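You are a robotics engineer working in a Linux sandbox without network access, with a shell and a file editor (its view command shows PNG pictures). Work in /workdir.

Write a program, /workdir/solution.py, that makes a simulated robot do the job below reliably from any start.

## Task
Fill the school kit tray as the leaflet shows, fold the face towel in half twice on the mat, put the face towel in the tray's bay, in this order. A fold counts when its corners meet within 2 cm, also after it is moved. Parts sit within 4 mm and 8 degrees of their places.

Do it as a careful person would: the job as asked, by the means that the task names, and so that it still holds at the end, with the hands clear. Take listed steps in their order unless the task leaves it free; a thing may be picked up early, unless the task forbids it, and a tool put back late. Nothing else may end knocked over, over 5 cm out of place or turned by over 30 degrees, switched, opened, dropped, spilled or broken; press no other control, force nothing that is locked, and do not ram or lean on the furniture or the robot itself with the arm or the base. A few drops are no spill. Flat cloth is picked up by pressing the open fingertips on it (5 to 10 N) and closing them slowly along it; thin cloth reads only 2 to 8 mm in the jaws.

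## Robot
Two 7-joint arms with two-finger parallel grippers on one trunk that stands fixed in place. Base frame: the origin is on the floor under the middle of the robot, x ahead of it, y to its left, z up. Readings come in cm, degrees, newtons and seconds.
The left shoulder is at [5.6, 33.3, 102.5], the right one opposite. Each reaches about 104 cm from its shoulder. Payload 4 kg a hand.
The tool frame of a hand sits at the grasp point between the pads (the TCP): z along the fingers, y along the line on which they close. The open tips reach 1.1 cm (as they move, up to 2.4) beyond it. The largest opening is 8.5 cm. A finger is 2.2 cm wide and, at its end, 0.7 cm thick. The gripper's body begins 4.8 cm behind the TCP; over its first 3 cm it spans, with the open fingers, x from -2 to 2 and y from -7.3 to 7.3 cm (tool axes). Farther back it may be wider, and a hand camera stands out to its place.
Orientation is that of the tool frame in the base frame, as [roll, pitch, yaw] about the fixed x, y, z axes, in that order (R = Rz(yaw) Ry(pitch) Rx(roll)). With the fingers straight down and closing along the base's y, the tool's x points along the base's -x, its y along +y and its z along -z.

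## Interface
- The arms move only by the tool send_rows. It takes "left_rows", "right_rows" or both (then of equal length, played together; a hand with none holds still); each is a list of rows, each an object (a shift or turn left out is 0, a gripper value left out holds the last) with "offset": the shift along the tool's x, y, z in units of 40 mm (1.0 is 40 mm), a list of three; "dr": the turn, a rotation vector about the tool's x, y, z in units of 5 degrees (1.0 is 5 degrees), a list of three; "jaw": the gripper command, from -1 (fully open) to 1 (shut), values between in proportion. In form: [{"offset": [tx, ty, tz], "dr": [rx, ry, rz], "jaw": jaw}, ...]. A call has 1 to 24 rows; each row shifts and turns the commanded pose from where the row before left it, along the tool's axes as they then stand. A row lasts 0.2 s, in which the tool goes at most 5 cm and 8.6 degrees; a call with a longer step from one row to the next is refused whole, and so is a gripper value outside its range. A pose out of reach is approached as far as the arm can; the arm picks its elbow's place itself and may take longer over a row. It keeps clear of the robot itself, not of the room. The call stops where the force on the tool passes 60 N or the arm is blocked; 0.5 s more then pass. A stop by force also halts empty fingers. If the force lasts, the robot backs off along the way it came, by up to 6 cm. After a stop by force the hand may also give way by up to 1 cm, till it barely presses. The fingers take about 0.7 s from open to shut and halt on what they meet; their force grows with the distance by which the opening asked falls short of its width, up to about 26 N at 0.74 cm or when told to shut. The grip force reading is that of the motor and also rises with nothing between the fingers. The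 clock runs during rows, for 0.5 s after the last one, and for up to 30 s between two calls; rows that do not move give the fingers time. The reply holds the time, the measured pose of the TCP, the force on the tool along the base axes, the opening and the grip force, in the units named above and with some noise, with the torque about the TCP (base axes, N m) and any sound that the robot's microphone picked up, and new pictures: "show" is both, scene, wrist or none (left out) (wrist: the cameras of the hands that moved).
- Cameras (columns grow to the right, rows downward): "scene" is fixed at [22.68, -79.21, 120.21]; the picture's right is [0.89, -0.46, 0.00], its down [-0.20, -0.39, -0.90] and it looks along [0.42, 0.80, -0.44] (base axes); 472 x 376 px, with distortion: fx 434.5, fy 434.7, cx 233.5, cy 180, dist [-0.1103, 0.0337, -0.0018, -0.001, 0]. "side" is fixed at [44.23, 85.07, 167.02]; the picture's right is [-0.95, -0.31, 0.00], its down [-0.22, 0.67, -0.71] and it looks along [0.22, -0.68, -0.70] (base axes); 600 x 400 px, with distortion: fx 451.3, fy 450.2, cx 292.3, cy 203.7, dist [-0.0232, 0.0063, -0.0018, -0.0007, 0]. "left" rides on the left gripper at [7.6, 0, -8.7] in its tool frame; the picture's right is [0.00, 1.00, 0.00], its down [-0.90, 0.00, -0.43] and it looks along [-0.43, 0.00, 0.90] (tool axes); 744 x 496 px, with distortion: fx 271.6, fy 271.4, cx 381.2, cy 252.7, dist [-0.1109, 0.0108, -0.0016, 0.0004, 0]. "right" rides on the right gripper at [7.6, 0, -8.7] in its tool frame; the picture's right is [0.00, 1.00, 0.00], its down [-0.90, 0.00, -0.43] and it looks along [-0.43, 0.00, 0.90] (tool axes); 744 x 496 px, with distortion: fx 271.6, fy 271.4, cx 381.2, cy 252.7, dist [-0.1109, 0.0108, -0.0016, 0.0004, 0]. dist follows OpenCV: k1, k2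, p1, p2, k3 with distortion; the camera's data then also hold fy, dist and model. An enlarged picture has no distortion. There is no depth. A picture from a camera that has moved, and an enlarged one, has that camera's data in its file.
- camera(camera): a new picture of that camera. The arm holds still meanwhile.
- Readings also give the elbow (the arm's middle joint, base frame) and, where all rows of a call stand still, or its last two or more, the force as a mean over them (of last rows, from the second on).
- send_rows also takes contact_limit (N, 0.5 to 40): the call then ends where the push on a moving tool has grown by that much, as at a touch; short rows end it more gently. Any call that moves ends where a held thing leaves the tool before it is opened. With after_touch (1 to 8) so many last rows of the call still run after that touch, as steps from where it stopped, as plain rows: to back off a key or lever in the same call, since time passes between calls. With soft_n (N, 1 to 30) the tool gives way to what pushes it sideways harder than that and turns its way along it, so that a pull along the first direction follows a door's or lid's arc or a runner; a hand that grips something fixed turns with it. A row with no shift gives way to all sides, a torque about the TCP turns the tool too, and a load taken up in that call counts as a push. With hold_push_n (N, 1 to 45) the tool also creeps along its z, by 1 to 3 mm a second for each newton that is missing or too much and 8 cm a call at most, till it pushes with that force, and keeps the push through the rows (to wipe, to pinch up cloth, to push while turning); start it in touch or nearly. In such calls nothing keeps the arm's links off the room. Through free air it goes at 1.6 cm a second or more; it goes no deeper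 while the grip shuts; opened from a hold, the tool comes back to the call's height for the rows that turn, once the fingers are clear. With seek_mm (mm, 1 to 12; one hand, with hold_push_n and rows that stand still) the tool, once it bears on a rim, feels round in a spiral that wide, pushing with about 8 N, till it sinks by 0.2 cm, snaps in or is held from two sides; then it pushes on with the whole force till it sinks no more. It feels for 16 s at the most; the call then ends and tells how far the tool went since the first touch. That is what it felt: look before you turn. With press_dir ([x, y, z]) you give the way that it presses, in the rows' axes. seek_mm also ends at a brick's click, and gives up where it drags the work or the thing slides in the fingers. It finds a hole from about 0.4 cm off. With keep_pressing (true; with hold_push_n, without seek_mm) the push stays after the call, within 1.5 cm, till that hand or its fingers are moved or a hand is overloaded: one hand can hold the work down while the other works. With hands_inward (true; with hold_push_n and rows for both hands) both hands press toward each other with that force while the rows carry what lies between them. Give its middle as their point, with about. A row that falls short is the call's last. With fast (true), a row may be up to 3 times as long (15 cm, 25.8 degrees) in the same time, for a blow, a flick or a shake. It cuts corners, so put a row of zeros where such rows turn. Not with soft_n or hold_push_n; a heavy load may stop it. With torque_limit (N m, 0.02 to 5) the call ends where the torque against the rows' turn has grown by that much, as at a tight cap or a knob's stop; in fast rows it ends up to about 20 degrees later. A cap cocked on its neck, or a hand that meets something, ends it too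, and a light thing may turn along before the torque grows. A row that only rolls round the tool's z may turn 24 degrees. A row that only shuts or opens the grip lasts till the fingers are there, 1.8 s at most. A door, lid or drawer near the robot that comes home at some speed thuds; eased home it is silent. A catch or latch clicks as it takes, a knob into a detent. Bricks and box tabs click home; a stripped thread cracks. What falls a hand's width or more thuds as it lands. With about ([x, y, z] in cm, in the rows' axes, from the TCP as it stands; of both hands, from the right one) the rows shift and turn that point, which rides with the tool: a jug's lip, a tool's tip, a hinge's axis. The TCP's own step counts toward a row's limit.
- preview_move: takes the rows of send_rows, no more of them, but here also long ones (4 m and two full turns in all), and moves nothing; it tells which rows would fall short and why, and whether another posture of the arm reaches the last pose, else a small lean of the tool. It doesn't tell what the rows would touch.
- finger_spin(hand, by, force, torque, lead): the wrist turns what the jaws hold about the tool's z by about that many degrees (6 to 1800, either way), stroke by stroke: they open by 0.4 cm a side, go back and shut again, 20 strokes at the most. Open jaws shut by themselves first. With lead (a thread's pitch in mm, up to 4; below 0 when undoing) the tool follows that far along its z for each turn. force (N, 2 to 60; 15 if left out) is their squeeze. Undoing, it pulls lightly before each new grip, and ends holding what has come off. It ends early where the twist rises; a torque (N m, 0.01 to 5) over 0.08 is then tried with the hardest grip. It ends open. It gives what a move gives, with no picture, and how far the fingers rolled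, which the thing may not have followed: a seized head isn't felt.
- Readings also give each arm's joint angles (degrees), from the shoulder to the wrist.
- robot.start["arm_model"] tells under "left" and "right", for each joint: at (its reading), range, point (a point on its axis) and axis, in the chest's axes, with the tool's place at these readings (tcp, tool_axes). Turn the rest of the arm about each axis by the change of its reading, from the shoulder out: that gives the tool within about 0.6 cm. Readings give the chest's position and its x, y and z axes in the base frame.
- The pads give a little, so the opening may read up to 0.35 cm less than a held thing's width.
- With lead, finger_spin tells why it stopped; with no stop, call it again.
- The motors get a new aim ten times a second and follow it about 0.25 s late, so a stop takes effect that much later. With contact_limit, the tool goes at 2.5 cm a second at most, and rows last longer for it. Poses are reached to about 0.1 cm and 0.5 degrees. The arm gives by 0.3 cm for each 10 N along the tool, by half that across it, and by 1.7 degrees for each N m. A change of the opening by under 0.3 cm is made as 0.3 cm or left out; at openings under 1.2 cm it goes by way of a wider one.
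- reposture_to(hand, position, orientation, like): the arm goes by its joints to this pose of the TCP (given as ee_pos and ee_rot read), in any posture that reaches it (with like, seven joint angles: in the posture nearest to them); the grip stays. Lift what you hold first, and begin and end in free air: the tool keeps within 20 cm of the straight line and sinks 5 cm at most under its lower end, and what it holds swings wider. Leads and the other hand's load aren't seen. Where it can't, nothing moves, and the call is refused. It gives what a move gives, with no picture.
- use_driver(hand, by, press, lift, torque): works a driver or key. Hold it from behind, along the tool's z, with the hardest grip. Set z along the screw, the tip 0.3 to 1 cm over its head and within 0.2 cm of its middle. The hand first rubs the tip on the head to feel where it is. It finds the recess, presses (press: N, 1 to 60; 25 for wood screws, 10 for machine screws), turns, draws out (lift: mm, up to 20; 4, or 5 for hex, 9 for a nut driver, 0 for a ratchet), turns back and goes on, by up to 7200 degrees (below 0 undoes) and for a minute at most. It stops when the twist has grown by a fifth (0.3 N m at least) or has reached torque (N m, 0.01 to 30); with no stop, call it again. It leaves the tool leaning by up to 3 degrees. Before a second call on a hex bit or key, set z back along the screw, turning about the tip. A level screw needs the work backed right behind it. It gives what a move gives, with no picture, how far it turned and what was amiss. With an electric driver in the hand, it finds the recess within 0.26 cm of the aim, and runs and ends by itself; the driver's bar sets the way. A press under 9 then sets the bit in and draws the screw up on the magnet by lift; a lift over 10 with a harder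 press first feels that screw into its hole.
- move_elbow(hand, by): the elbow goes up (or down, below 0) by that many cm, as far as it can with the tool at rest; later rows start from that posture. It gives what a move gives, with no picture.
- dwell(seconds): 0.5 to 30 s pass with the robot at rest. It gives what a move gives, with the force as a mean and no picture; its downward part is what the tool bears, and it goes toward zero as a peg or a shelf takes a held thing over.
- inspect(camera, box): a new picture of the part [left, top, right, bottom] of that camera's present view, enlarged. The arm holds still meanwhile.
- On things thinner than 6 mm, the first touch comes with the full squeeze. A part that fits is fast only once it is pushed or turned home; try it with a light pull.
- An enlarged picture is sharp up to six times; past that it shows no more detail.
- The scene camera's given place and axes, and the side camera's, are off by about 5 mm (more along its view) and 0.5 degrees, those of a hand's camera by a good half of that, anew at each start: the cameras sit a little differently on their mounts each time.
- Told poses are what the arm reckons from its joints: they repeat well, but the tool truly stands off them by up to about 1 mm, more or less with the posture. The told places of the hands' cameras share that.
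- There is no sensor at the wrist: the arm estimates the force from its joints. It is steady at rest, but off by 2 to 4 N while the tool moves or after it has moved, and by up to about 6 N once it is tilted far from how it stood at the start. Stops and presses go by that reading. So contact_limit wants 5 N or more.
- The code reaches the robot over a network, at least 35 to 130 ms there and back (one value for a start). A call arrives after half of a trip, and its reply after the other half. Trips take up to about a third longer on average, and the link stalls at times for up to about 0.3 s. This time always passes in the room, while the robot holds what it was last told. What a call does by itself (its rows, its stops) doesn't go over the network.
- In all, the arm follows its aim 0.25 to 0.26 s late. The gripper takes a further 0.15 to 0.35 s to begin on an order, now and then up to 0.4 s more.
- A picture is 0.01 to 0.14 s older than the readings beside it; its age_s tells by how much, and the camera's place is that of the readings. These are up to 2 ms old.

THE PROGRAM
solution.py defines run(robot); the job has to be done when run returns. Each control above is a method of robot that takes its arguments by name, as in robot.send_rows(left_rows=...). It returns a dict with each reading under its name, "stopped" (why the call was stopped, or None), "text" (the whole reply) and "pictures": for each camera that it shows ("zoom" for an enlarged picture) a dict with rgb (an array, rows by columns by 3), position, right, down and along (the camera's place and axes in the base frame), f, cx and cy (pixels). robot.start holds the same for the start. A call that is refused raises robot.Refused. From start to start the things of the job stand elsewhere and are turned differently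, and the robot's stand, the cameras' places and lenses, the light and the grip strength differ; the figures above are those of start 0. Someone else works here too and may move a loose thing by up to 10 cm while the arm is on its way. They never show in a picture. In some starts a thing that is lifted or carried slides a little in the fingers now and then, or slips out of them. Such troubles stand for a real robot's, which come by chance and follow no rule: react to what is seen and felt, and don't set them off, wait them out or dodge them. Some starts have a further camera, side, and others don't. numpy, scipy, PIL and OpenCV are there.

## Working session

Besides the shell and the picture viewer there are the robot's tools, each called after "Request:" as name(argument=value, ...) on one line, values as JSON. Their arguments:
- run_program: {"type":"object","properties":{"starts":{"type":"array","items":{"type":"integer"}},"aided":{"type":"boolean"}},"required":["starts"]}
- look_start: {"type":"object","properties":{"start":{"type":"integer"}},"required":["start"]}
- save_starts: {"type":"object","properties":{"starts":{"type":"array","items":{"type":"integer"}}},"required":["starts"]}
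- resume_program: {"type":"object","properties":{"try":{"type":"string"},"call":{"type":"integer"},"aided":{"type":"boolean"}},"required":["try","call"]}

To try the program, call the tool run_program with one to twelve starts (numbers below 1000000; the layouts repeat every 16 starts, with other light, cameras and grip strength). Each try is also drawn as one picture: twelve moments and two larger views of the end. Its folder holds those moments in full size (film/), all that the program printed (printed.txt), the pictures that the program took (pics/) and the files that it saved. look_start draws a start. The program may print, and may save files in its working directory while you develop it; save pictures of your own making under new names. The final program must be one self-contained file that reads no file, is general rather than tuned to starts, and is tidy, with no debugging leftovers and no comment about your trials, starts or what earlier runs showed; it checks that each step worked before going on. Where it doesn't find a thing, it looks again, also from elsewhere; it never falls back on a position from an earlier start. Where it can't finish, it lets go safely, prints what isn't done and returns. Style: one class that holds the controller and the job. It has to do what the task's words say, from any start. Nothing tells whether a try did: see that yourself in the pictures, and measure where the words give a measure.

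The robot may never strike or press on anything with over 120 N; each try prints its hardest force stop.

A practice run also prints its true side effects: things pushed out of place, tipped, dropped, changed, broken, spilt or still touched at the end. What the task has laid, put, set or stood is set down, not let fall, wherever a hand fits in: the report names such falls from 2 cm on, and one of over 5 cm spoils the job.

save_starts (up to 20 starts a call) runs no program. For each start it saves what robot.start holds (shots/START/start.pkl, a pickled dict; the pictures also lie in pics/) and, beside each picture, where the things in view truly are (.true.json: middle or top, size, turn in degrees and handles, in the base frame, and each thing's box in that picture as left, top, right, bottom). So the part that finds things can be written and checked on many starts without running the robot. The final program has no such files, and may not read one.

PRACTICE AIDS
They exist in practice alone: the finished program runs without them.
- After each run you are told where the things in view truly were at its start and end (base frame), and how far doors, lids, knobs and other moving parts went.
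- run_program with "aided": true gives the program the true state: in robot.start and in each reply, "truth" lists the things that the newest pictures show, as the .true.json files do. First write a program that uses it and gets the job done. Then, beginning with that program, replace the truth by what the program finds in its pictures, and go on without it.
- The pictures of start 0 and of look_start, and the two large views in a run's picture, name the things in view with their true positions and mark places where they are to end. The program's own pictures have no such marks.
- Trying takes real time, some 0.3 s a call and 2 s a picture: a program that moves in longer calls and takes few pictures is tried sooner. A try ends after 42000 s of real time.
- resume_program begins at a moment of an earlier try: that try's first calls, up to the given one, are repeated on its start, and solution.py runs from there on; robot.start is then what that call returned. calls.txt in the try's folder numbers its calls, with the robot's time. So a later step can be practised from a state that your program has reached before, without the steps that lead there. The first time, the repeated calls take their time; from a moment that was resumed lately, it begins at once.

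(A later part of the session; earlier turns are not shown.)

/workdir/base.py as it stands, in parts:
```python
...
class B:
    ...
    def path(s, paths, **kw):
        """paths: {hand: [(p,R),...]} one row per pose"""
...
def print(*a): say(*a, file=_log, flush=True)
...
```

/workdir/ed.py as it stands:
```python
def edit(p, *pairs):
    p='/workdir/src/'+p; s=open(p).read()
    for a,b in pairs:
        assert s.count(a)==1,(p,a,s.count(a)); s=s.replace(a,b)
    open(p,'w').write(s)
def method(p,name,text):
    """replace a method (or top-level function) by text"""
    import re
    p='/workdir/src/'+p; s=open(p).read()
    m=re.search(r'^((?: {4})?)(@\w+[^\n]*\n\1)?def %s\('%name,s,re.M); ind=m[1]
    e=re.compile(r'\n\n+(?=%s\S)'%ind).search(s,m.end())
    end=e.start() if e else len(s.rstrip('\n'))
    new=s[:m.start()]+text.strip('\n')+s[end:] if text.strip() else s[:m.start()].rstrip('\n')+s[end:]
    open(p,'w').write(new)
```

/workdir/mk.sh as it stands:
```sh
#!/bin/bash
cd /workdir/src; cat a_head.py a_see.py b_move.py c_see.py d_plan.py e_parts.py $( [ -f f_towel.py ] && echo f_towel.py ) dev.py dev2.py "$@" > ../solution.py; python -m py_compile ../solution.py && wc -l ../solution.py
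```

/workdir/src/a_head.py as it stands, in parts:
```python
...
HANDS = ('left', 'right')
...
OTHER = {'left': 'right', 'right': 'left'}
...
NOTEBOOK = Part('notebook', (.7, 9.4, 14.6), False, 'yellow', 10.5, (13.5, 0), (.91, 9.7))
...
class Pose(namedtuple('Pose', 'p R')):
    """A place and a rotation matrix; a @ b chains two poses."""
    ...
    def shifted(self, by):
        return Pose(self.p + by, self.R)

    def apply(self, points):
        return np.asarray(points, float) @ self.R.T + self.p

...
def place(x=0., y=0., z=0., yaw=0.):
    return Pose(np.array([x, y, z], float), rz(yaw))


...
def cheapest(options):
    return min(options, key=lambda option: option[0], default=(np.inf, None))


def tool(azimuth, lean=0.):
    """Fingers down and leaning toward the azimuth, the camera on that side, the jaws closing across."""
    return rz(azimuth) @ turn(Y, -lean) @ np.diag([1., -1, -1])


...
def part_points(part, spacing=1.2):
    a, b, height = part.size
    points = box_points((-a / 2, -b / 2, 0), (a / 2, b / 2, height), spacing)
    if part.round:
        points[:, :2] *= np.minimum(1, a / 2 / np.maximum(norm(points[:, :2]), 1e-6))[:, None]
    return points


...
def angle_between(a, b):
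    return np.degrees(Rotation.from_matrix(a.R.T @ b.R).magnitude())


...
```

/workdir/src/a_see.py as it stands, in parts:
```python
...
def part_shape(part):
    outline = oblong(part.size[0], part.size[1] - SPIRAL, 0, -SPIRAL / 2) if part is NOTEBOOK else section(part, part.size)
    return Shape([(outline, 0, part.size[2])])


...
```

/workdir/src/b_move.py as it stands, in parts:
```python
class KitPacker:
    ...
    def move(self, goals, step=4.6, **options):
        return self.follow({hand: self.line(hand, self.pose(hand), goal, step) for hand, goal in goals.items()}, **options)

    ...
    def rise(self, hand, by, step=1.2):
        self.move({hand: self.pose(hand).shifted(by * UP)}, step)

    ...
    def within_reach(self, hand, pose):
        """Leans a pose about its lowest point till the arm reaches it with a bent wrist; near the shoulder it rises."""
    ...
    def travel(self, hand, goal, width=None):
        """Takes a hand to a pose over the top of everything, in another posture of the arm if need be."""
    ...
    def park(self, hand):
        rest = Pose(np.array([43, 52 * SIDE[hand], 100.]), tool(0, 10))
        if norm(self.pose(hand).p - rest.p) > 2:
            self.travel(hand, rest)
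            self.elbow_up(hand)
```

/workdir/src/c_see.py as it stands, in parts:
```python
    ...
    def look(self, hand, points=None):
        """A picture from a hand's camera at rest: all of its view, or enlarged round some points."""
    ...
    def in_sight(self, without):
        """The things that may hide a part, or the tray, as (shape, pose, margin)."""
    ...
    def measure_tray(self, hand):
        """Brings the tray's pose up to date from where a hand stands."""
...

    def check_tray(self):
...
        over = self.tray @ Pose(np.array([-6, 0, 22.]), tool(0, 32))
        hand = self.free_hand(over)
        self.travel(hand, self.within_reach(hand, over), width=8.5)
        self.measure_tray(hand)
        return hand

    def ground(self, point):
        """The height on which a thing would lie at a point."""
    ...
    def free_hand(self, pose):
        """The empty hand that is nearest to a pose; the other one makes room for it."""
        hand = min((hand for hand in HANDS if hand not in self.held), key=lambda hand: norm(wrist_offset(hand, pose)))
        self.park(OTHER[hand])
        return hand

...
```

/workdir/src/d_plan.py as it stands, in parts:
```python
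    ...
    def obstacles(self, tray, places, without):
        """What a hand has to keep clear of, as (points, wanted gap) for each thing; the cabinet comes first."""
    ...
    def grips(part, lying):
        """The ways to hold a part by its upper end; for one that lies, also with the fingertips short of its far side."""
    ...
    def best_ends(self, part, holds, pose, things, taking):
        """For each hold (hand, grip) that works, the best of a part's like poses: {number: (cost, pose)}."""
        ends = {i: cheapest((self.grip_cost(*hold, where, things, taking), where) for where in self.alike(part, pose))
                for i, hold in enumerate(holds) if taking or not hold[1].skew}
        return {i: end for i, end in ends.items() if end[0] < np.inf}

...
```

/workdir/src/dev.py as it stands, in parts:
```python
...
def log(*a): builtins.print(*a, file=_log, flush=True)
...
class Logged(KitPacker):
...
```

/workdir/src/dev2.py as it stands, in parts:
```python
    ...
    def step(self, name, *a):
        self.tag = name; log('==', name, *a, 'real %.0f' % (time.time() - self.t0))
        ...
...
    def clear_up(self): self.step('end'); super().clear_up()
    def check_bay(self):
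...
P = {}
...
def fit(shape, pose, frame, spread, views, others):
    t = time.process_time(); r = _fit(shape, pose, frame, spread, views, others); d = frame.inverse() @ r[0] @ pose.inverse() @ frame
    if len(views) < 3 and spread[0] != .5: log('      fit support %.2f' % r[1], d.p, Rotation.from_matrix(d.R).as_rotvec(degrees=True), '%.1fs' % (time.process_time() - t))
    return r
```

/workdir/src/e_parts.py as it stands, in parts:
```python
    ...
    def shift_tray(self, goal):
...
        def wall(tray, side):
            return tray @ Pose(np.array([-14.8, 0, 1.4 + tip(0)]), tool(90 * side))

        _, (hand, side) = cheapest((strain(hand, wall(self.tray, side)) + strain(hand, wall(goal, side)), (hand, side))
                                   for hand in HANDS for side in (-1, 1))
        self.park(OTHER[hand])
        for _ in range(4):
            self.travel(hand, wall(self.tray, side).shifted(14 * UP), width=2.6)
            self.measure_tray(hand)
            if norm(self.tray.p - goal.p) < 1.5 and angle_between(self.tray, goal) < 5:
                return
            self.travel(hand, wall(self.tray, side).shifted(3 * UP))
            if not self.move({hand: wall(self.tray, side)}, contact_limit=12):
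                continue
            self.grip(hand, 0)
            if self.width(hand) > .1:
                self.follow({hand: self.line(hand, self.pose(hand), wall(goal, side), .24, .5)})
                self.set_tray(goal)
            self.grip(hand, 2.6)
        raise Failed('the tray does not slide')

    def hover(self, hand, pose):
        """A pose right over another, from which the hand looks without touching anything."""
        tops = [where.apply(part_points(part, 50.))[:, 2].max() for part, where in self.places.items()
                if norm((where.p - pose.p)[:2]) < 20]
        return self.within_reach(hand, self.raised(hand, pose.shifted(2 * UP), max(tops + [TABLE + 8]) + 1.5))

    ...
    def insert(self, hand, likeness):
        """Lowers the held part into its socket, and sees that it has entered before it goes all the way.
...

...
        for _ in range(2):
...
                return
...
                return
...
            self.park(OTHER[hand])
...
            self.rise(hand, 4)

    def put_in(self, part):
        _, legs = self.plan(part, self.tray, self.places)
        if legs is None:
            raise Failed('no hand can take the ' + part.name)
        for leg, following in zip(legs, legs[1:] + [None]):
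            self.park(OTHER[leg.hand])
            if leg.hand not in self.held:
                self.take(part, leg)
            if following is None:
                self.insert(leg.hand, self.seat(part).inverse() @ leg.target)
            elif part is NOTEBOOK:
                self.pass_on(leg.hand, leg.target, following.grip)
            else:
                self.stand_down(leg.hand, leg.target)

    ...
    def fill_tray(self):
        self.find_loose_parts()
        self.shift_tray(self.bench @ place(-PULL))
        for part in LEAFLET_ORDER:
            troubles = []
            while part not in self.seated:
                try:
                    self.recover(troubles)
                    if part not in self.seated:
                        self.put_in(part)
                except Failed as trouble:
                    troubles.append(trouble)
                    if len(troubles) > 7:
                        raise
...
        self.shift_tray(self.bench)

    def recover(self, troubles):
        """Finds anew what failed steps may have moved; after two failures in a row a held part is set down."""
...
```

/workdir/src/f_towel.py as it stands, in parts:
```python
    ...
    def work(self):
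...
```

```bash
cd /workdir; cat > /tmp/e.py <<'EOF'
import sys; sys.path.insert(0,'/workdir')
from ed import *
edit('e_parts.py',("wall(goal, side), .7, 1.5)","wall(goal, side), .24, .5)"),
('''"""Slides the tray to a pose, holding the front wall of its bay."""''','''"""Slides the tray to a pose, holding the front wall of its bay; slowly, so that the parts do not rock."""'''),
("""                        raise
        self.shift_tray(self.bench)
""","""                        raise
        self.right_notebook()
        self.shift_tray(self.bench)
"""),
("""    def put_in(self, part):
""",'''    def right_notebook(self):
        """Sets the notebook upright if it has come to lean in its slot."""
        for _ in range(2):
            view = self.look(self.check_tray(), self.seat(NOTEBOOK).apply(part_points(NOTEBOOK, 50.)))
            seat, others = self.seat(NOTEBOOK), self.in_sight(NOTEBOOK)
            pose, support = fit(part_shape(NOTEBOOK), seat, seat @ place(z=1.5), (.05, .15, .05, .2, 3, .2), [view], others)
            if support < .4 or angle_between(pose, seat) < 2:
                return
            holds = list(itertools.product(HANDS, self.grips(NOTEBOOK, False)))
            ends = self.best_ends(NOTEBOOK, holds, seat, self.obstacles(self.tray, self.places, NOTEBOOK), False)
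            cost, hold = cheapest((cost, holds[i]) for i, (cost, _) in ends.items())
            if cost > 100:
                return
            hand, grip = hold
            self.park(OTHER[hand])
            self.travel(hand, self.hover(hand, seat @ grip.tool), width=3.3)
            if self.move({hand: seat @ grip.tool}, contact_limit=8):
                self.grip(hand, grip.width - .3)
                self.grip(hand, 2.)
            self.rise(hand, 4)

    def put_in(self, part):
'''))
method('c_see.py','check_tray','''
    def check_tray(self):
        """Takes a hand over the tray to bring its pose up to date; returns that hand."""
        over = self.tray @ Pose(np.array([-6, 0, 22.]), tool(0, 32))
        hand = self.free_hand(over)
        self.travel(hand, self.within_reach(hand, over), width=8.5)
        self.measure_tray(hand)
        return hand
''')
edit('dev2.py',("""    def clear_up(self):""","""    def right_notebook(self):
        if P.get('lean'):
            seat = self.seat(NOTEBOOK); holds = list(itertools.product(HANDS, self.grips(NOTEBOOK, False)))
            ends = self.best_ends(NOTEBOOK, holds, seat, self.obstacles(self.tray, self.places, NOTEBOOK), False)
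            cost, (hand, grip) = cheapest((cost, holds[i]) for i, (cost, _) in ends.items()); self.park(OTHER[hand])
            self.travel(hand, self.hover(hand, seat @ grip.tool), width=3.3); self.move({hand: seat @ grip.tool}, contact_limit=8)
            self.move({hand: (seat @ grip.tool).shifted(P['lean'] * 1.95 * seat.R[:, 0])}, .2); self.move({hand: seat @ grip.tool}, .4); self.rise(hand, 4)
        self.step('right notebook'); super().right_notebook()
    def clear_up(self):"""))
EOF
python /tmp/e.py
cat > src/x11.py <<'EOF'
def run(robot):
    import traceback
    P['lean'] = [0, 1, -1][int(robot.start['pictures']['scene']['rgb'].sum()) % 3]
    b = Logged(robot); log('P', P)
    try: b.work()
    except Exception as e:
        log(traceback.format_exc()); print('CRASH', repr(e))
EOF
./mk.sh x11.py
```

```text
1895 ../solution.py
```

Request:
run_program(starts=[242,246,247,249,258,262,263,265,243,248,251,255], aided=true)

```text
start 242: the program ran to its end; ended at 704 s after 414 calls; force stops 0; side effects: none; picture: runs/042_start242/film.png
truly, at the start (base frame, cm): crayon box middle [32.7, 72.0, 77.7], turned 179.0 degrees; yellow squared notebook middle [51.5, 68.9, 80.6], turned -42.0 degrees; eraser middle [28.1, 68.3, 75.8], turned -66.0 degrees; pencil tube middle [36.0, 51.7, 78.0], turned -53.0 degrees; glue stick middle [25.9, 58.4, 77.2], turned -82.0 degrees; highlighter middle [30.2, 62.4, 77.5], turned -19.0 degrees; face towel middle [55.1, 44.1, 73.3], its own corners [[32.9, 43.3, 73.3], [55.1, 22.8, 73.4], [76.1, 44.7, 73.3], [53.8, 64.8, 74.0]], 100% lying open; mat top [57.4, 43.9, 73.0], turned -45.0 degrees; tray's bay top [75.4, 17.4, 73.4], turned -45.0 degrees; notebook stand middle [51.5, 68.9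, 74.6], turned -42.0 degrees; leaflet middle [81.2, 61.7, 86.3], turned -39.0 degrees
truly, at the end (base frame, cm): crayon box middle [80.7, 30.6, 78.1], turned 136.0 degrees; yellow squared notebook middle [88.4, 30.7, 80.7], turned -44.0 degrees; eraser middle [82.8, 35.8, 76.2], turned -44.0 degrees; pencil tube middle [86.2, 25.3, 78.4], turned -5.0 degrees; glue stick middle [89.8, 21.8, 77.6], turned -12.0 degrees; highlighter middle [93.6, 25.2, 77.9], turned -89.0 degrees; face towel middle [76.2, 16.5, 74.6], its own corners [[66.1, 16.2, 75.3], [65.6, 17.1, 74.7], [65.7, 17.5, 74.1], [67.2, 18.6, 73.7]], 25% lying open; mat top [57.4, 43.9, 73.0], turned -45.0 degrees; tray's bay top [75.6, 17.5, 73.4], turned -44.0 degrees; notebook stand middle [51.5, 68.9, 74.6], turned -42.0 degrees; leaflet middle [81.2, 61.7, 86.3], turned -39.0 degrees
truly, parts that move: left steel cupboard door turns from 0 (shut) to 105 (open) degrees: 0 at the start, 0 to 0 on the way, 0 at the end
[unwind] Done: the tray is filled, and the towel lies folded in its bay.

start 246: the program ran to its end; ended at 648 s after 389 calls; force stops 0; side effects: none; picture: runs/042_start246/film.png
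truly, at the start (base frame, cm): crayon box middle [53.0, 69.4, 77.7], turned 141.0 degrees; yellow squared notebook middle [40.2, 57.6, 80.6], turned -25.0 degrees; eraser middle [37.1, 71.1, 75.8], turned -19.0 degrees; pencil tube middle [18.7, 75.2, 78.0], turned 155.0 degrees; glue stick middle [27.8, 58.9, 77.2], turned -82.0 degrees; highlighter middle [26.6, 66.8, 77.5], turned -57.0 degrees; face towel middle [58.3, 46.1, 73.3], its own corners [[36.2, 46.6, 73.3], [57.2, 24.9, 73.4], [79.4, 45.5, 73.3], [58.5, 67.2, 73.6]], 100% lying open; mat top [57.4, 43.9, 73.0], turned -45.0 degrees; tray's bay top [75.4, 17.4, 73.4], turned -45.0 degrees; notebook stand middle [40.2, 57.6, 74.6], turned -25.0 degrees
truly, at the end (base frame, cm): crayon box middle [80.5, 30.4, 78.1], turned 135.0 degrees; yellow squared notebook middle [88.3, 30.4, 80.7], turned -45.0 degrees; eraser middle [82.6, 35.6, 76.2], turned -45.0 degrees; pencil tube middle [85.9, 25.1, 78.4], turned 174.0 degrees; glue stick middle [89.5, 21.5, 77.6], turned -16.0 degrees; highlighter middle [93.3, 25.0, 77.9], turned 0.0 degrees; face towel middle [75.9, 16.2, 74.6], its own corners [[65.6, 16.0, 75.4], [65.1, 16.9, 74.8], [65.4, 16.8, 74.0], [66.7, 17.5, 73.7]], 27% lying open; mat top [57.4, 43.9, 73.0], turned -45.0 degrees; tray's bay top [75.3, 17.3, 73.4], turned -45.0 degrees; notebook stand middle [40.2, 57.6, 74.6], turned -24.0 degrees; leaflet middle [82.0, 58.4, 86.3], turned -50.0 degrees
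truly, parts that move: left steel cupboard door turns from 0 (shut) to 105 (open) degrees: 0 at the start, 0 to 0 on the way, 0 at the end
Done: the tray is filled, and the towel lies folded in its bay.

start 247: the program ran to its end; ended at 577 s after 280 calls; force stops 0; side effects: none; picture: runs/042_start247/film.png
truly, at the start (base frame, cm): crayon box middle [37.3, 51.1, 77.7], turned 96.0 degrees; yellow squared notebook middle [45.6, 67.7, 80.6], turned -8.0 degrees; eraser middle [30.1, 75.1, 75.8], turned -47.0 degrees; pencil tube middle [32.7, 61.6, 78.0], turned -121.0 degrees; glue stick middle [24.0, 54.2, 77.2], turned -35.0 degrees; highlighter middle [25.8, 71.3, 77.5], turned -47.0 degrees; face towel middle [58.3, 41.8, 73.3], its own corners [[36.3, 39.0, 73.3], [60.3, 20.6, 73.4], [79.2, 44.4, 73.3], [55.2, 62.7, 73.6]], 100% lying open; mat top [57.4, 43.9, 73.0], turned -45.0 degrees; tray's bay top [75.4, 17.4, 73.4], turned -45.0 degrees; notebook stand middle [45.6, 67.7, 74.6], turned -8.0 degrees
truly, at the end (base frame, cm): crayon box middle [80.5, 30.6, 78.1], turned 136.0 degrees; yellow squared notebook middle [88.2, 30.6, 80.7], turned -45.0 degrees; eraser middle [82.7, 35.6, 76.2], turned -45.0 degrees; pencil tube middle [85.9, 25.3, 78.4], turned -178.0 degrees; glue stick middle [24.0, 54.2, 77.2], turned -35.0 degrees; highlighter middle [93.3, 25.1, 77.9], turned -162.0 degrees; face towel middle [58.3, 41.8, 73.3], its own corners [[36.3, 39.0, 73.3], [60.3, 20.6, 73.4], [79.2, 44.4, 73.3], [55.2, 62.7, 73.6]], 100% lying open; mat top [57.4, 43.9, 73.0], turned -45.0 degrees; tray's bay top [75.3, 17.5, 73.4], turned -45.0 degrees; notebook stand middle [45.6, 67.7, 74.6], turned -8.0 degrees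; leaflet middle [78.9, 60.8, 86.3], turned -46.0 degrees
truly, parts that move: left steel cupboard door turns from 0 (shut) to 105 (open) degrees: 0 at the start, 0 to 0 on the way, 0 at the end
[unwind] [5: the right arm cannot get there] [unwind] [5: the right arm cannot get there] [unwind] [5: the right arm cannot get there] [unwind] [5: the right arm cannot get there] [unwind] [5: the right arm cannot get there] [unwind] [5: the right arm cannot get there] [unwind] [5: the right arm cannot get there] [unwind] Not done: fill the tray; fold the towel; put the towel in the bay (the right arm cannot get there).

start 249: the program ran to its end; ended at 628 s after 384 calls; force stops 0; side effects: none; picture: runs/042_start249/film.png
truly, at the start (base frame, cm): crayon box middle [29.1, 71.6, 77.7], turned -64.0 degrees; yellow squared notebook middle [47.2, 74.9, 80.6], turned -84.0 degrees; eraser middle [25.5, 65.9, 75.8], turned -77.0 degrees; pencil tube middle [42.6, 63.5, 78.0], turned 87.0 degrees; glue stick middle [34.9, 58.6, 77.2], turned -74.0 degrees; highlighter middle [22.2, 62.5, 77.5], turned -50.0 degrees; face towel middle [60.6, 45.9, 73.3], its own corners [[38.5, 44.1, 73.3], [61.5, 24.6, 73.4], [81.6, 47.3, 73.3], [58.6, 66.9, 73.6]], 100% lying open; mat top [57.4, 43.9, 73.0], turned -45.0 degrees; tray's bay top [75.4, 17.4, 73.4], turned -45.0 degrees
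truly, at the end (base frame, cm): crayon box middle [80.6, 30.5, 78.1], turned -45.0 degrees; yellow squared notebook middle [88.3, 30.6, 80.7], turned -45.0 degrees; eraser middle [82.8, 35.7, 76.2], turned -45.0 degrees; pencil tube middle [86.0, 25.2, 78.4], turned 125.0 degrees; glue stick middle [89.6, 21.7, 77.6], turned -31.0 degrees; highlighter middle [93.5, 25.1, 77.9], turned -57.0 degrees; face towel middle [76.2, 16.1, 74.6], its own corners [[66.2, 16.0, 75.6], [65.6, 17.1, 74.9], [65.6, 16.4, 74.1], [66.6, 17.2, 73.7]], 26% lying open; mat top [57.4, 43.9, 73.0], turned -45.0 degrees; tray's bay top [75.5, 17.4, 73.4], turned -45.0 degrees; notebook stand middle [47.3, 74.9, 74.6], turned -84.0 degrees
truly, parts that move: left steel cupboard door turns from 0 (shut) to 105 (open) degrees: 0 at the start, 0 to 0 on the way, 0 at the end
Done: the tray is filled, and the towel lies folded in its bay.

start 258: the program ran to its end; ended at 719 s after 414 calls; force stops 0; side effects: none; picture: runs/042_start258/film.png
truly, at the start (base frame, cm): crayon box middle [32.7, 72.0, 77.7], turned 179.0 degrees; yellow squared notebook middle [51.5, 68.9, 80.6], turned -42.0 degrees; eraser middle [28.1, 68.3, 75.8], turned -66.0 degrees; pencil tube middle [36.0, 51.7, 78.0], turned -53.0 degrees; glue stick middle [25.9, 58.4, 77.2], turned -82.0 degrees; highlighter middle [30.2, 62.4, 77.5], turned -19.0 degrees; face towel middle [55.1, 44.1, 73.3], its own corners [[32.9, 43.3, 73.3], [55.1, 22.8, 73.4], [76.1, 44.7, 73.3], [53.8, 64.8, 74.0]], 100% lying open; mat top [57.4, 43.9, 73.0], turned -45.0 degrees; tray's bay top [75.4, 17.4, 73.4], turned -45.0 degrees; notebook stand middle [51.5, 68.9, 74.6], turned -42.0 degrees
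truly, at the end (base frame, cm): crayon box middle [80.6, 30.5, 78.1], turned 135.0 degrees; yellow squared notebook middle [88.4, 30.5, 80.7], turned -45.0 degrees; eraser middle [82.9, 35.6, 76.2], turned -45.0 degrees; pencil tube middle [86.1, 25.2, 78.4], turned -8.0 degrees; glue stick middle [89.7, 21.6, 77.6], turned 168.0 degrees; highlighter middle [93.4, 25.1, 77.9], turned 19.0 degrees; face towel middle [76.5, 16.2, 74.6], its own corners [[66.6, 16.0, 75.6], [66.2, 17.2, 75.0], [66.1, 16.4, 74.2], [66.6, 16.7, 73.7]], 26% lying open; mat top [57.4, 43.9, 73.0], turned -45.0 degrees; tray's bay top [75.5, 17.4, 73.4], turned -45.0 degrees; notebook stand middle [51.5, 68.9, 74.6], turned -42.0 degrees; leaflet middle [81.2, 61.7, 86.3], turned -39.0 degrees
truly, parts that move: left steel cupboard door turns from 0 (shut) to 105 (open) degrees: 0 at the start, 0 to 0 on the way, 0 at the end
Done: the tray is filled, and the towel lies folded in its bay.

start 262: the program ran to its end; ended at 667 s after 407 calls; force stops 0; side effects: none; picture: runs/042_start262/film.png
truly, at the start (base frame, cm): crayon box middle [53.0, 69.4, 77.7], turned 141.0 degrees; yellow squared notebook middle [40.2, 57.6, 80.6], turned -25.0 degrees; eraser middle [37.1, 71.1, 75.8], turned -19.0 degrees; pencil tube middle [18.7, 75.2, 78.0], turned 155.0 degrees; glue stick middle [27.8, 58.9, 77.2], turned -82.0 degrees; highlighter middle [26.6, 66.8, 77.5], turned -57.0 degrees; face towel middle [58.3, 46.1, 73.3], its own corners [[36.2, 46.6, 73.3], [57.2, 24.9, 73.4], [79.4, 45.5, 73.3], [58.5, 67.2, 73.6]], 100% lying open; mat top [57.4, 43.9, 73.0], turned -45.0 degrees; tray's bay top [75.4, 17.4, 73.4], turned -45.0 degrees; notebook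 stand middle [40.2, 57.6, 74.6], turned -25.0 degrees
truly, at the end (base frame, cm): crayon box middle [80.7, 30.0, 78.1], turned 134.0 degrees; yellow squared notebook middle [88.4, 29.9, 80.7], turned -46.0 degrees; eraser middle [82.9, 35.1, 76.2], turned -46.0 degrees; pencil tube middle [86.0, 24.6, 78.4], turned 87.0 degrees; glue stick middle [89.7, 20.9, 77.6], turned -16.0 degrees; highlighter middle [93.5, 24.3, 77.9], turned -127.0 degrees; face towel middle [58.7, 35.3, 73.7], its own corners [[43.5, 28.1, 73.3], [43.4, 29.3, 74.3], [63.6, 50.5, 74.1], [62.8, 50.8, 73.6]], 52% lying open; mat top [57.4, 43.9, 73.0], turned -45.0 degrees; tray's bay top [75.4, 17.0, 73.4], turned -46.0 degrees; notebook stand middle [40.2, 57.6, 74.6], turned -25.0 degrees; leaflet middle [82.0, 58.3, 86.3], turned -50.0 degrees
truly, parts that move: left steel cupboard door turns from 0 (shut) to 105 (open) degrees: 0 at the start, 0 to 0 on the way, 0 at the end
[unwind] [towel: not all layers of the towel are in the fingers] [towel: not all layers of the towel are in the fingers] [towel: not all layers of the towel are in the fingers] Not done: fold the towel; put the towel in the bay (not all layers of the towel are in the fingers).

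start 263: the program ran to its end; ended at 579 s after 281 calls; force stops 0; side effects: none; picture: runs/042_start263/film.png
truly, at the start (base frame, cm): crayon box middle [37.3, 51.1, 77.7], turned 96.0 degrees; yellow squared notebook middle [45.6, 67.7, 80.6], turned -8.0 degrees; eraser middle [30.1, 75.1, 75.8], turned -47.0 degrees; pencil tube middle [32.7, 61.6, 78.0], turned -121.0 degrees; glue stick middle [24.0, 54.2, 77.2], turned -35.0 degrees; highlighter middle [25.8, 71.3, 77.5], turned -47.0 degrees; face towel middle [58.3, 41.8, 73.3], its own corners [[36.3, 39.0, 73.3], [60.3, 20.6, 73.4], [79.2, 44.4, 73.3], [55.2, 62.7, 73.6]], 100% lying open; mat top [57.4, 43.9, 73.0], turned -45.0 degrees; tray's bay top [75.4, 17.4, 73.4], turned -45.0 degrees; notebook stand middle [45.6, 67.7, 74.6], turned -8.0 degrees
truly, at the end (base frame, cm): crayon box middle [80.5, 30.5, 78.1], turned 135.0 degrees; yellow squared notebook middle [88.3, 30.5, 80.7], turned -45.0 degrees; eraser middle [82.8, 35.6, 76.2], turned -45.0 degrees; pencil tube middle [85.9, 25.2, 78.4], turned -179.0 degrees; glue stick middle [24.0, 54.2, 77.2], turned -35.0 degrees; highlighter middle [93.4, 25.0, 77.9], turned -160.0 degrees; face towel middle [58.3, 41.8, 73.3], its own corners [[36.3, 39.0, 73.3], [60.3, 20.6, 73.4], [79.2, 44.4, 73.3], [55.2, 62.7, 73.6]], 100% lying open; mat top [57.4, 43.9, 73.0], turned -45.0 degrees; tray's bay top [75.4, 17.4, 73.4], turned -45.0 degrees; notebook stand middle [45.6, 67.7, 74.6], turned -8.0 degrees; leaflet middle [78.9, 60.8, 86.3], turned -46.0 degrees
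truly, parts that move: left steel cupboard door turns from 0 (shut) to 105 (open) degrees: 0 at the start, 0 to 0 on the way, 0 at the end
[unwind] [5: the right arm cannot get there] [unwind] [5: the right arm cannot get there] [unwind] [5: the right arm cannot get there] [unwind] [5: the right arm cannot get there] [unwind] [5: the right arm cannot get there] [unwind] [5: the right arm cannot get there] [unwind] [5: the right arm cannot get there] [unwind] Not done: fill the tray; fold the towel; put the towel in the bay (the right arm cannot get there).

start 265: the program ran to its end; ended at 711 s after 404 calls; force stops 0; side effects: none; picture: runs/042_start265/film.png
truly, at the start (base frame, cm): crayon box middle [29.1, 71.6, 77.7], turned -64.0 degrees; yellow squared notebook middle [47.2, 74.9, 80.6], turned -84.0 degrees; eraser middle [25.5, 65.9, 75.8], turned -77.0 degrees; pencil tube middle [42.6, 63.5, 78.0], turned 87.0 degrees; glue stick middle [34.9, 58.6, 77.2], turned -74.0 degrees; highlighter middle [22.2, 62.5, 77.5], turned -50.0 degrees; face towel middle [60.6, 45.9, 73.3], its own corners [[38.5, 44.1, 73.3], [61.5, 24.6, 73.4], [81.6, 47.3, 73.3], [58.6, 66.9, 73.6]], 100% lying open; mat top [57.4, 43.9, 73.0], turned -45.0 degrees; tray's bay top [75.4, 17.4, 73.4], turned -45.0 degrees; notebook stand middle [47.2, 74.9, 74.6], turned -84.0 degrees
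truly, at the end (base frame, cm): crayon box middle [80.8, 30.9, 78.1], turned -45.0 degrees; yellow squared notebook middle [88.5, 30.8, 80.7], turned -45.0 degrees; eraser middle [83.0, 35.9, 76.2], turned -45.0 degrees; pencil tube middle [86.1, 25.5, 78.4], turned 55.0 degrees; glue stick middle [89.8, 21.9, 77.6], turned -31.0 degrees; highlighter middle [93.6, 25.4, 77.9], turned -126.0 degrees; face towel middle [76.3, 16.7, 74.6], its own corners [[66.5, 16.9, 75.6], [66.3, 17.7, 75.1], [66.3, 17.3, 74.3], [66.0, 16.1, 73.9]], 26% lying open; mat top [57.4, 43.9, 73.0], turned -45.0 degrees; tray's bay top [75.6, 17.7, 73.4], turned -45.0 degrees; notebook stand middle [47.3, 74.9, 74.6], turned -84.0 degrees
truly, parts that move: left steel cupboard door turns from 0 (shut) to 105 (open) degrees: 0 at the start, 0 to 0 on the way, 0 at the end
Done: the tray is filled, and the towel lies folded in its bay.

start 243: the program ran to its end; ended at 744 s after 412 calls; force stops 0; side effects: none; picture: runs/042_start243/film.png
truly, at the start (base frame, cm): crayon box middle [65.9, 22.9, 77.7], turned -142.0 degrees; yellow squared notebook middle [84.7, 19.8, 80.6], turned -121.0 degrees; eraser middle [76.1, 23.3, 75.8], turned -97.0 degrees; pencil tube middle [64.7, 15.3, 78.0], turned -20.0 degrees; glue stick middle [67.1, 31.4, 77.2], turned -101.0 degrees; highlighter middle [55.4, 26.0, 77.5], turned -110.0 degrees; face towel middle [72.0, -6.9, 73.3], its own corners [[58.3, 10.6, 73.3], [54.7, -19.4, 73.4], [84.8, -23.7, 73.3], [88.4, 6.3, 73.6]], 100% lying open; mat top [71.6, -4.5, 73.0], turned -90.0 degrees; tray's bay top [65.6, -36.0, 73.4], turned -90.0 degrees; kit tray middle [70.6, -36.0, 74.7], turned -90.0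 degrees; tall riser middle [18.0, 80.5, 79.0], turned 0.0 degrees; purple notebook pack middle [17.5, 88.5, 83.9], turned 0.0 degrees
truly, at the end (base frame, cm): crayon box middle [78.6, -30.1, 78.1], turned 90.0 degrees; yellow squared notebook middle [84.1, -35.6, 80.7], turned -90.0 degrees; eraser middle [83.8, -28.0, 76.2], turned -90.0 degrees; pencil tube middle [78.6, -37.6, 78.4], turned -27.0 degrees; glue stick middle [78.7, -42.7, 77.6], turned -86.0 degrees; highlighter middle [83.9, -42.9, 77.9], turned -107.0 degrees; face towel middle [66.2, -36.6, 74.7], its own corners [[58.6, -29.4, 74.3], [58.3, -29.7, 74.7], [59.1, -29.3, 75.6], [59.4, -29.6, 73.7]], 27% lying open; mat top [71.6, -4.5, 73.0], turned -90.0 degrees; tray's bay top [65.7, -35.6, 73.4], turned -90.0 degrees; left steel cupboard door middle [70.7, -83.8, 92.0], turned to 0.0 degrees (shut 0.0, open 105.0); tall riser middle [18.0, 80.5, 79.0], turned 0.0 degrees; kit tray middle [70.7, -35.6, 74.7], turned -90.0 degrees
truly, parts that move: left steel cupboard door turns from 0 (shut) to 105 (open) degrees: 0 at the start, 0 to 0 on the way, 0 at the end
Done: the tray is filled, and the towel lies folded in its bay.

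start 248: the program ran to its end; ended at 711 s after 405 calls; force stops 0; side effects: none; picture: runs/042_start248/film.png
truly, at the start (base frame, cm): crayon box middle [63.8, 20.7, 77.7], turned 142.0 degrees; yellow squared notebook middle [71.6, 23.4, 80.6], turned -82.0 degrees; eraser middle [77.5, 32.2, 75.8], turned -125.0 degrees; pencil tube middle [57.6, 45.5, 78.0], turned 17.0 degrees; glue stick middle [64.4, 26.9, 77.2], turned -89.0 degrees; highlighter middle [61.2, 32.6, 77.5], turned -94.0 degrees; face towel middle [71.2, -1.7, 73.3], its own corners [[52.7, 10.5, 73.3], [58.9, -19.1, 73.4], [88.7, -13.4, 73.6], [82.5, 16.1, 73.6]], 100% lying open; mat top [71.6, 0.5, 73.0], turned -90.0 degrees; tray's bay top [65.6, -31.0, 73.4], turned -90.0 degrees; kit tray middle [70.6, -31.0, 74.7], turned -90.0 degrees; tall riser middle [18.0, 85.5, 79.0], turned 0.0 degrees
truly, at the end (base frame, cm): crayon box middle [78.8, -25.3, 78.1], turned 90.0 degrees; yellow squared notebook middle [84.2, -30.8, 80.7], turned -90.0 degrees; eraser middle [83.9, -23.5, 76.2], turned -90.0 degrees; pencil tube middle [78.8, -33.0, 78.4], turned -99.0 degrees; glue stick middle [78.7, -38.0, 77.6], turned -67.0 degrees; highlighter middle [83.9, -38.4, 77.9], turned -82.0 degrees; face towel middle [66.3, -31.8, 74.6], its own corners [[58.1, -24.7, 74.2], [58.4, -24.7, 74.8], [59.3, -24.9, 75.5], [59.2, -25.0, 73.7]], 27% lying open; mat top [71.6, 0.5, 73.0], turned -90.0 degrees; tray's bay top [65.8, -31.0, 73.4], turned -90.0 degrees; left steel cupboard door middle [70.7, -78.8, 92.0], turned to 0.0 degrees (shut 0.0, open 105.0)
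truly, parts that move: left steel cupboard door turns from 0 (shut) to 105 (open) degrees: 0 at the start, 0 to 0 on the way, 0 at the end
Done: the tray is filled, and the towel lies folded in its bay.

start 251: the program ran to its end; ended at 499 s after 282 calls; force stops 0; side effects: kit tray tipped; kit tray on the floor; kit book on the floor; kit eraser on the floor; kit marker on the floor; picture: runs/042_start251/film.png
truly, at the start (base frame, cm): crayon box middle [64.8, 43.5, 77.7], turned -84.0 degrees; yellow squared notebook middle [70.9, 23.9, 80.6], turned -81.0 degrees; eraser middle [71.4, 41.3, 75.8], turned -68.0 degrees; pencil tube middle [74.0, 34.9, 78.0], turned -160.0 degrees; glue stick middle [58.8, 29.3, 77.2], turned -101.0 degrees; highlighter middle [59.7, 38.6, 77.5], turned -55.0 degrees; face towel middle [73.8, 0.2, 73.4], its own corners [[57.4, 15.0, 73.3], [59.1, -15.1, 73.4], [88.8, -14.1, 75.0], [87.5, 16.1, 74.1]], 100% lying open; mat top [71.6, 0.5, 73.0], turned -90.0 degrees; tray's bay top [65.6, -31.0, 73.4], turned -90.0 degrees; notebook stand middle [70.9, 23.9, 74.6], turned -81.0 degrees; kit tray middle [70.6, -31.0, 74.7], turned -90.0 degrees
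truly, at the end (base frame, cm): crayon box middle [64.8, 43.5, 77.7], turned -84.0 degrees; yellow squared notebook middle [17.3, -39.8, 6.9], turned -17.0 degrees; eraser middle [3.5, -26.3, 1.6], turned 176.0 degrees; pencil tube middle [74.0, 34.9, 78.0], turned -160.0 degrees; glue stick middle [58.8, 29.3, 77.2], turned -101.0 degrees; highlighter middle [1.9, -22.4, 0.8], turned 50.0 degrees; face towel middle [73.8, 0.2, 73.4], its own corners [[57.4, 15.0, 73.3], [59.1, -15.1, 73.4], [88.8, -14.1, 75.0], [87.5, 16.1, 74.1]], 100% lying open; mat top [71.6, 0.5, 73.0], turned -90.0 degrees; tray's bay top [30.4, -24.1, 10.2], turned -17.0 degrees; left steel cupboard door middle [70.7, -78.8, 92.0], turned to 0.0 degrees (shut 0.0, open 105.0)
truly, parts that move: left steel cupboard door turns from 0 (shut) to 105 (open) degrees: 0 at the start, 0 to 0 on the way, 0 at the end
[unwind] [2: something slipped out of the fingers] [2: the hand met something on its way to the highlighter] [2: the hand met something on its way to the highlighter] [2: the hand met something on its way to the highlighter] [2: the hand met something on its way to the highlighter] [2: the tray is not to be seen] [2: the tray is not to be seen] Not done: fill the tray; fold the towel; put the towel in the bay (the tray is not to be seen).

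start 255: the program ran to its end; ended at 674 s after 397 calls; force stops 0; side effects: none; picture: runs/042_start255/film.png
truly, at the start (base frame, cm): crayon box middle [63.8, 20.9, 77.7], turned -89.0 degrees; yellow squared notebook middle [72.1, 29.7, 80.6], turned -86.0 degrees; eraser middle [56.1, 22.9, 75.8], turned -94.0 degrees; pencil tube middle [72.7, 39.7, 78.0], turned -176.0 degrees; glue stick middle [62.4, 30.4, 77.2], turned -57.0 degrees; highlighter middle [67.0, 26.9, 77.5], turned -105.0 degrees; face towel middle [73.0, 3.7, 73.3], its own corners [[56.8, 18.5, 73.3], [58.3, -11.5, 73.4], [88.6, -10.5, 73.3], [86.3, 19.6, 73.6]], 100% lying open; mat top [71.6, 0.5, 73.0], turned -90.0 degrees; tray's bay top [65.6, -31.0, 73.4], turned -90.0 degrees; kit tray middle [70.6, -31.0, 74.7], turned -90.0 degrees; notebook stand middle [72.1, 29.7, 74.6], turned -86.0 degrees
truly, at the end (base frame, cm): crayon box middle [78.3, -25.2, 78.1], turned -90.0 degrees; yellow squared notebook middle [83.9, -30.9, 80.7], turned -90.0 degrees; eraser middle [83.5, -23.3, 76.2], turned -90.0 degrees; pencil tube middle [78.3, -33.0, 78.4], turned 151.0 degrees; glue stick middle [78.4, -38.2, 77.6], turned -42.0 degrees; highlighter middle [83.6, -38.4, 77.9], turned -106.0 degrees; face towel middle [66.4, -32.0, 74.7], its own corners [[58.4, -24.9, 74.3], [58.5, -25.4, 74.9], [59.7, -24.8, 75.8], [59.5, -24.8, 73.8]], 28% lying open; mat top [71.6, 0.5, 73.0], turned -90.0 degrees; tray's bay top [65.5, -31.0, 73.4], turned -90.0 degrees; left steel cupboard door middle [70.7, -78.8, 92.0], turned to 0.0 degrees (shut 0.0, open 105.0); notebook stand middle [72.1, 29.7, 74.6], turned -86.0 degrees
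truly, parts that move: left steel cupboard door turns from 0 (shut) to 105 (open) degrees: 0 at the start, 0 to 0 on the way, 0 at the end
Done: the tray is filled, and the towel lies folded in its bay.
```

```bash
cd /workdir; grep -n "==\|PLAN\|examined\|slipp\|left the\|touch\|contact" runs/042_start251/log.txt | sed -n '12,70p' | cut -c1-230
```

```text
176:== take eraser real 446
194:== stand down real 488
214:== take eraser real 558
230:== insert real 596
261:== check seat real 674
271:PLAN highlighter 9 left lean 27 az 52->-59 skew 0 + right lean 10 az 0->75 skew 0
274:== take highlighter real 700
291:== stand down real 744
293:161 t286 send 5 L [ 55.73 -22.33  87.17] F [2.1, 0.2, -2.5] w 0.93 0.2 q [49, 52, 5, 62, -10, 43, 7] stopped in row 1 (left hand): the held thing left the tool; the commanded pose is now the measured one stopped in row 1 (left
321:    raise Slipped('something slipped out of the fingers')
322:<run_path>.Slipped: something slipped out of the fingers
324:== recover something slipped out of the fingers real 771
337:== examine highlighter [ 60.64 -28.44  74.19] real 813
348:   examined highlighter [ 57.68 -25.12  74.27] yaw 130.2 tilt 90.8 | centre err [0.08 0.14 0.01] true tilt 90 yaw -140.0
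349:PLAN highlighter 30 right lean 100 az -50->90 skew 0 + right lean 50 az 90->45 skew 0
350:== take highlighter real 855
378:== recover the hand met something on its way to the highlighter real 910
384:PLAN highlighter 30 right lean -120 az 130->0 skew 0 + left lean -45 az 0->180 skew 0 + right lean 10 az 0->75 skew 0
385:== take highlighter real 924
413:== recover the hand met something on its way to the highlighter real 977
420:PLAN highlighter 30 right lean 100 az -50->90 skew 0 + right lean 50 az 90->45 skew 0
421:== take highlighter real 998
449:== recover the hand met something on its way to the highlighter real 1034
455:PLAN highlighter 30 right lean -120 az 129->0 skew 0 + left lean -45 az 0->180 skew 0 + right lean 10 az 0->75 skew 0
456:== take highlighter real 1049
471:== stand down real 1097
489:== take highlighter real 1168
515:== recover the hand met something on its way to the highlighter real 1207
529:== recover the tray is not to be seen real 1254
538:== recover the tray is not to be seen real 1277
571:== end real 1300
572:== shift real 1300
```

View /workdir/runs/042_start251/film.png

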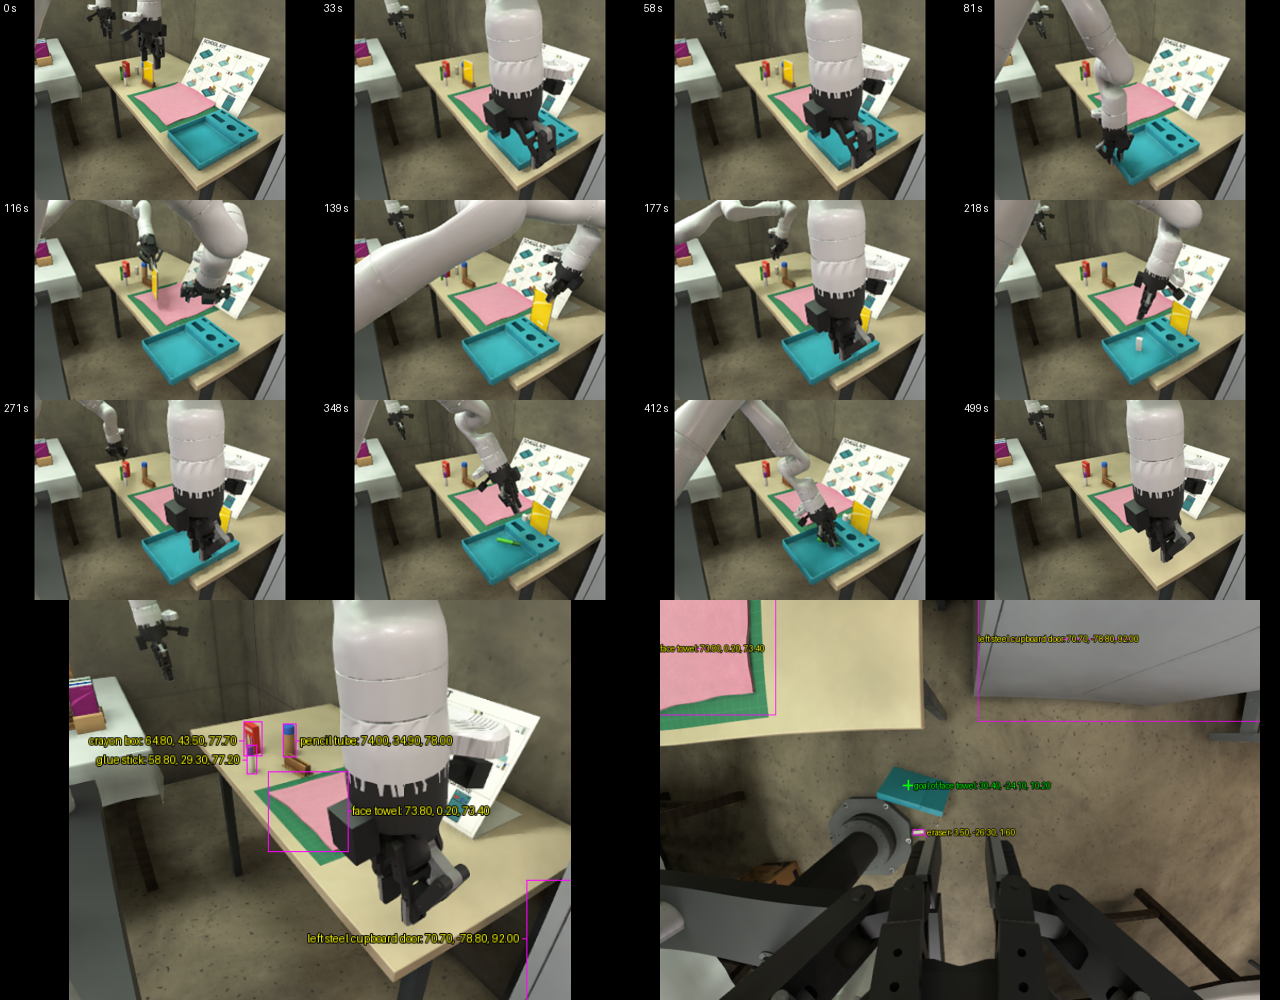

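```bash
cd /workdir; sed -n '350,362p;456,514p' runs/042_start251/log.txt | grep -v "^ *File\|\^\^\|~~\|^    [a-z]" | cut -c1-260
```

```text
== take highlighter real 855
178 t322 send 13 R [ 61.52 -30.4   92.01] F [-0.1, -0.8, -0.3] w 3.18 0.0 q [15, 30, 20, 96, -20, 40, -36] 
      err [ 0.03 -0.    0.1 ] [-0.02 -0.29  0.28]
180 picture right take highlighter
182 picture zoom take highlighter
      fit support 0.72 [-0.01 -0.05 -0.01] [ 0.25  0.1  -0.14] 0.1s
183 t325 send 1 R [ 61.49 -30.47  92.  ] F [-0.4, -0.9, 0.1] w 3.18 0.0 q [15, 30, 20, 96, -20, 40, -36] 
      err [ 0.01 -0.01 -0.02] [-0.02 -0.05 -0.11]
184 t330 send 13 R [ 61.48 -30.45  79.58] F [0.9, -1.8, -0.7] w 3.18 0.1 q [9, 41, 12, 103, -27, 22, -29] 
      err [ 0.    0.01 -0.01] [-0.02 -0.05 -0.01]
185 t332 send 8 R [ 61.44 -30.39  78.07] F [-1.1, 1.1, 1.7] w 3.26 0.3 q [8, 43, 10, 103, -28, 19, -28] stopped in row 6 (right hand): the force on the tool changed by as much as was asked; the commanded pose now lies on the row's line, as far along as the too
      err [-0.04  0.07  2.08] [-0.04 -0.19  0.11]
186 t333 send 4 R [ 61.4  -30.48  82.05] F [0.5, 0.3, 0.9] w 3.18 0.1 q [10, 38, 14, 102, -26, 25, -30] 
== take highlighter real 1049
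215 t402 send 24 R [ 61.56 -29.54  90.88] F [-0.2, 0.3, -0.3] w 3.18 0.1 q [15, 35, -5, 94, 42, 49, 84] 
      err [ 0.07  0.02 -0.04] [-0.08  0.28 -0.31]
217 picture right take highlighter
219 picture zoom take highlighter
      fit support 0.74 [-0.18  0.01 -0.02] [ 0.48  0.4  -0.13] 0.1s
220 t405 send 1 R [ 61.39 -29.63  90.9 ] F [0.6, -1.0, 0.4] w 3.18 0.1 q [14, 34, -6, 94, 41, 49, 84] 
      err [ 0.06 -0.06  0.01] [ 0.1  -0.14  0.25]
221 t410 send 12 R [ 61.32 -29.57  79.6 ] F [0.1, 0.2, -0.2] w 3.18 0.1 q [19, 45, 2, 99, 48, 35, 71] 
      err [-0.01  0.   -0.07] [-0.14 -0.   -0.29]
222 t412 send 8 R [ 61.35 -29.54  76.08] F [1.0, -0.1, -1.0] w 3.18 0.0 q [21, 49, 4, 100, 51, 30, 67] 
      err [0.02 0.03 0.01] [-0.14 -0.    0.21]
223 t414 send 1 R [ 61.35 -29.54  76.06] F [0.7, -0.1, -1.1] w 1.59 19.3 q [21, 49, 4, 100, 51, 30, 67] 
224 t415 send 2 R [ 61.31 -29.55  77.63] F [0.4, -0.4, -1.0] w 1.59 19.3 q [20, 47, 3, 99, 50, 32, 69] 
      err [-0.04 -0.01  0.07] [0. 0. 0.]
== stand down real 1097
225 t420 send 24 R [ 54.81 -29.86  80.08] F [-0.3, -1.0, 0.4] w 1.59 19.9 q [-3, 63, 2, 58, -13, 92, 12] 
      err [ 0.02 -0.03 -0.03] [0.15 0.25 0.1 ]
226 t425 send 17 L [68.65  1.57 93.58] F [-0.3, 0.4, -2.2] w 8.51 0.0 q [10, 46, -8, 69, -31, 48, 72] 
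      err [ 0.01 -0.01  0.08] [-0.07 -0.11 -0.04]
228 picture zoom stand down
230 picture zoom stand down
      fit support 0.73 [-0.14  0.02 -0.11] [ 0.09 -1.05  0.21] 0.2s
   HELD highlighter [ 60.27 -29.39  78.2 ] yaw -84.9 tilt 88.7 | centre err [-0.03 -0.01  0.  ] true tilt 88 yaw 91.0 change [ 0.12 -0.03  0.11] [-0.09  1.05 -0.21]
231 t429 send 4 R [ 54.84 -29.76  76.73] F [0.9, -0.9, 0.9] w 1.59 19.6 q [-2, 64, 2, 60, -13, 86, 12] 
      err [ 0.01  0.   -0.03] [-0.05  0.08  0.15]
232 t431 send 4 R [ 54.86 -29.78  76.25] F [0.0, -1.5, 7.6] w 1.59 19.1 q [-3, 65, 2, 60, -13, 86, 13] 
      err [ 0.03 -0.02  0.29] [ 0.34 -0.17 -0.34]
233 t432 send 1 R [ 54.86 -29.73  76.35] F [1.0, 1.1, 4.1] w 2.29 0.0 q [-3, 65, 2, 60, -13, 86, 13] 
234 t433 send 3 R [ 54.82 -29.77  79.65] F [-0.3, -0.5, 1.4] w 2.29 0.1 q [-3, 62, 2, 60, -13, 89, 12] 
      err [-0.04 -0.04 -0.3 ] [-0.09 -0.01 -0.05]
235 t437 send 16 R [ 43.03 -52.02  99.95] F [-1.0, -0.6, 1.1] w 2.29 0.1 q [-25, 11, 8, 104, -8, 56, 36] 
      err [ 0.03 -0.02 -0.05] [-0.39 -0.1   0.23]
== take highlighter real 1168
236 t441 send 17 L [ 52.07 -29.37  84.08] F [1.9, 0.7, -1.3] w 3.18 0.1 q [89, 78, 69, 50, -30, 53, -58] 
      err [-0.   -0.05  0.09] [0.07 0.1  0.07]
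238 picture left take highlighter
240 picture zoom take highlighter
      fit support 0.70 [-0.08  0.63 -0.05] [-0.04  1.08  0.67] 0.1s
241 t451 send 24 L [46.18 -9.32 75.63] F [5.0, -0.5, -0.3] w 3.18 0.1 q [78, 112, 48, 11, 35, 114, -40]  left hand out of reach, approached as far as the arm can: row 23 (row 23: the arm would meet the robot's body; short by 0.5 cm and 2.0 degrees) heard: thud
      err [ 1.5  -4.81  2.02] [-18.22  -0.   -12.49]
242 t451 send 24 L [46.17 -9.35 75.66] F [5.0, -0.6, -0.1] w 3.18 0.1 q [78, 112, 48, 10, 35, 114, -41]  left hand out of reach, approached as far as the arm can: row 1 (row 1: the arm is stretched; short by 1.5 cm and 8.0 degrees)
      err [-5.8  19.77 -0.96] [-77.16 -12.63 -11.84]
243 t453 send 4 L [46.17 -9.33 79.65] F [5.9, -0.6, -2.2] w 3.18 0.0 q [83, 104, 44, 28, 37, 107, -44] 
      err [ 0.    0.02 -0.01] [0. 0. 0.]
Traceback (most recent call last):
<run_path>.Failed: the hand met something on its way to the highlighter
```

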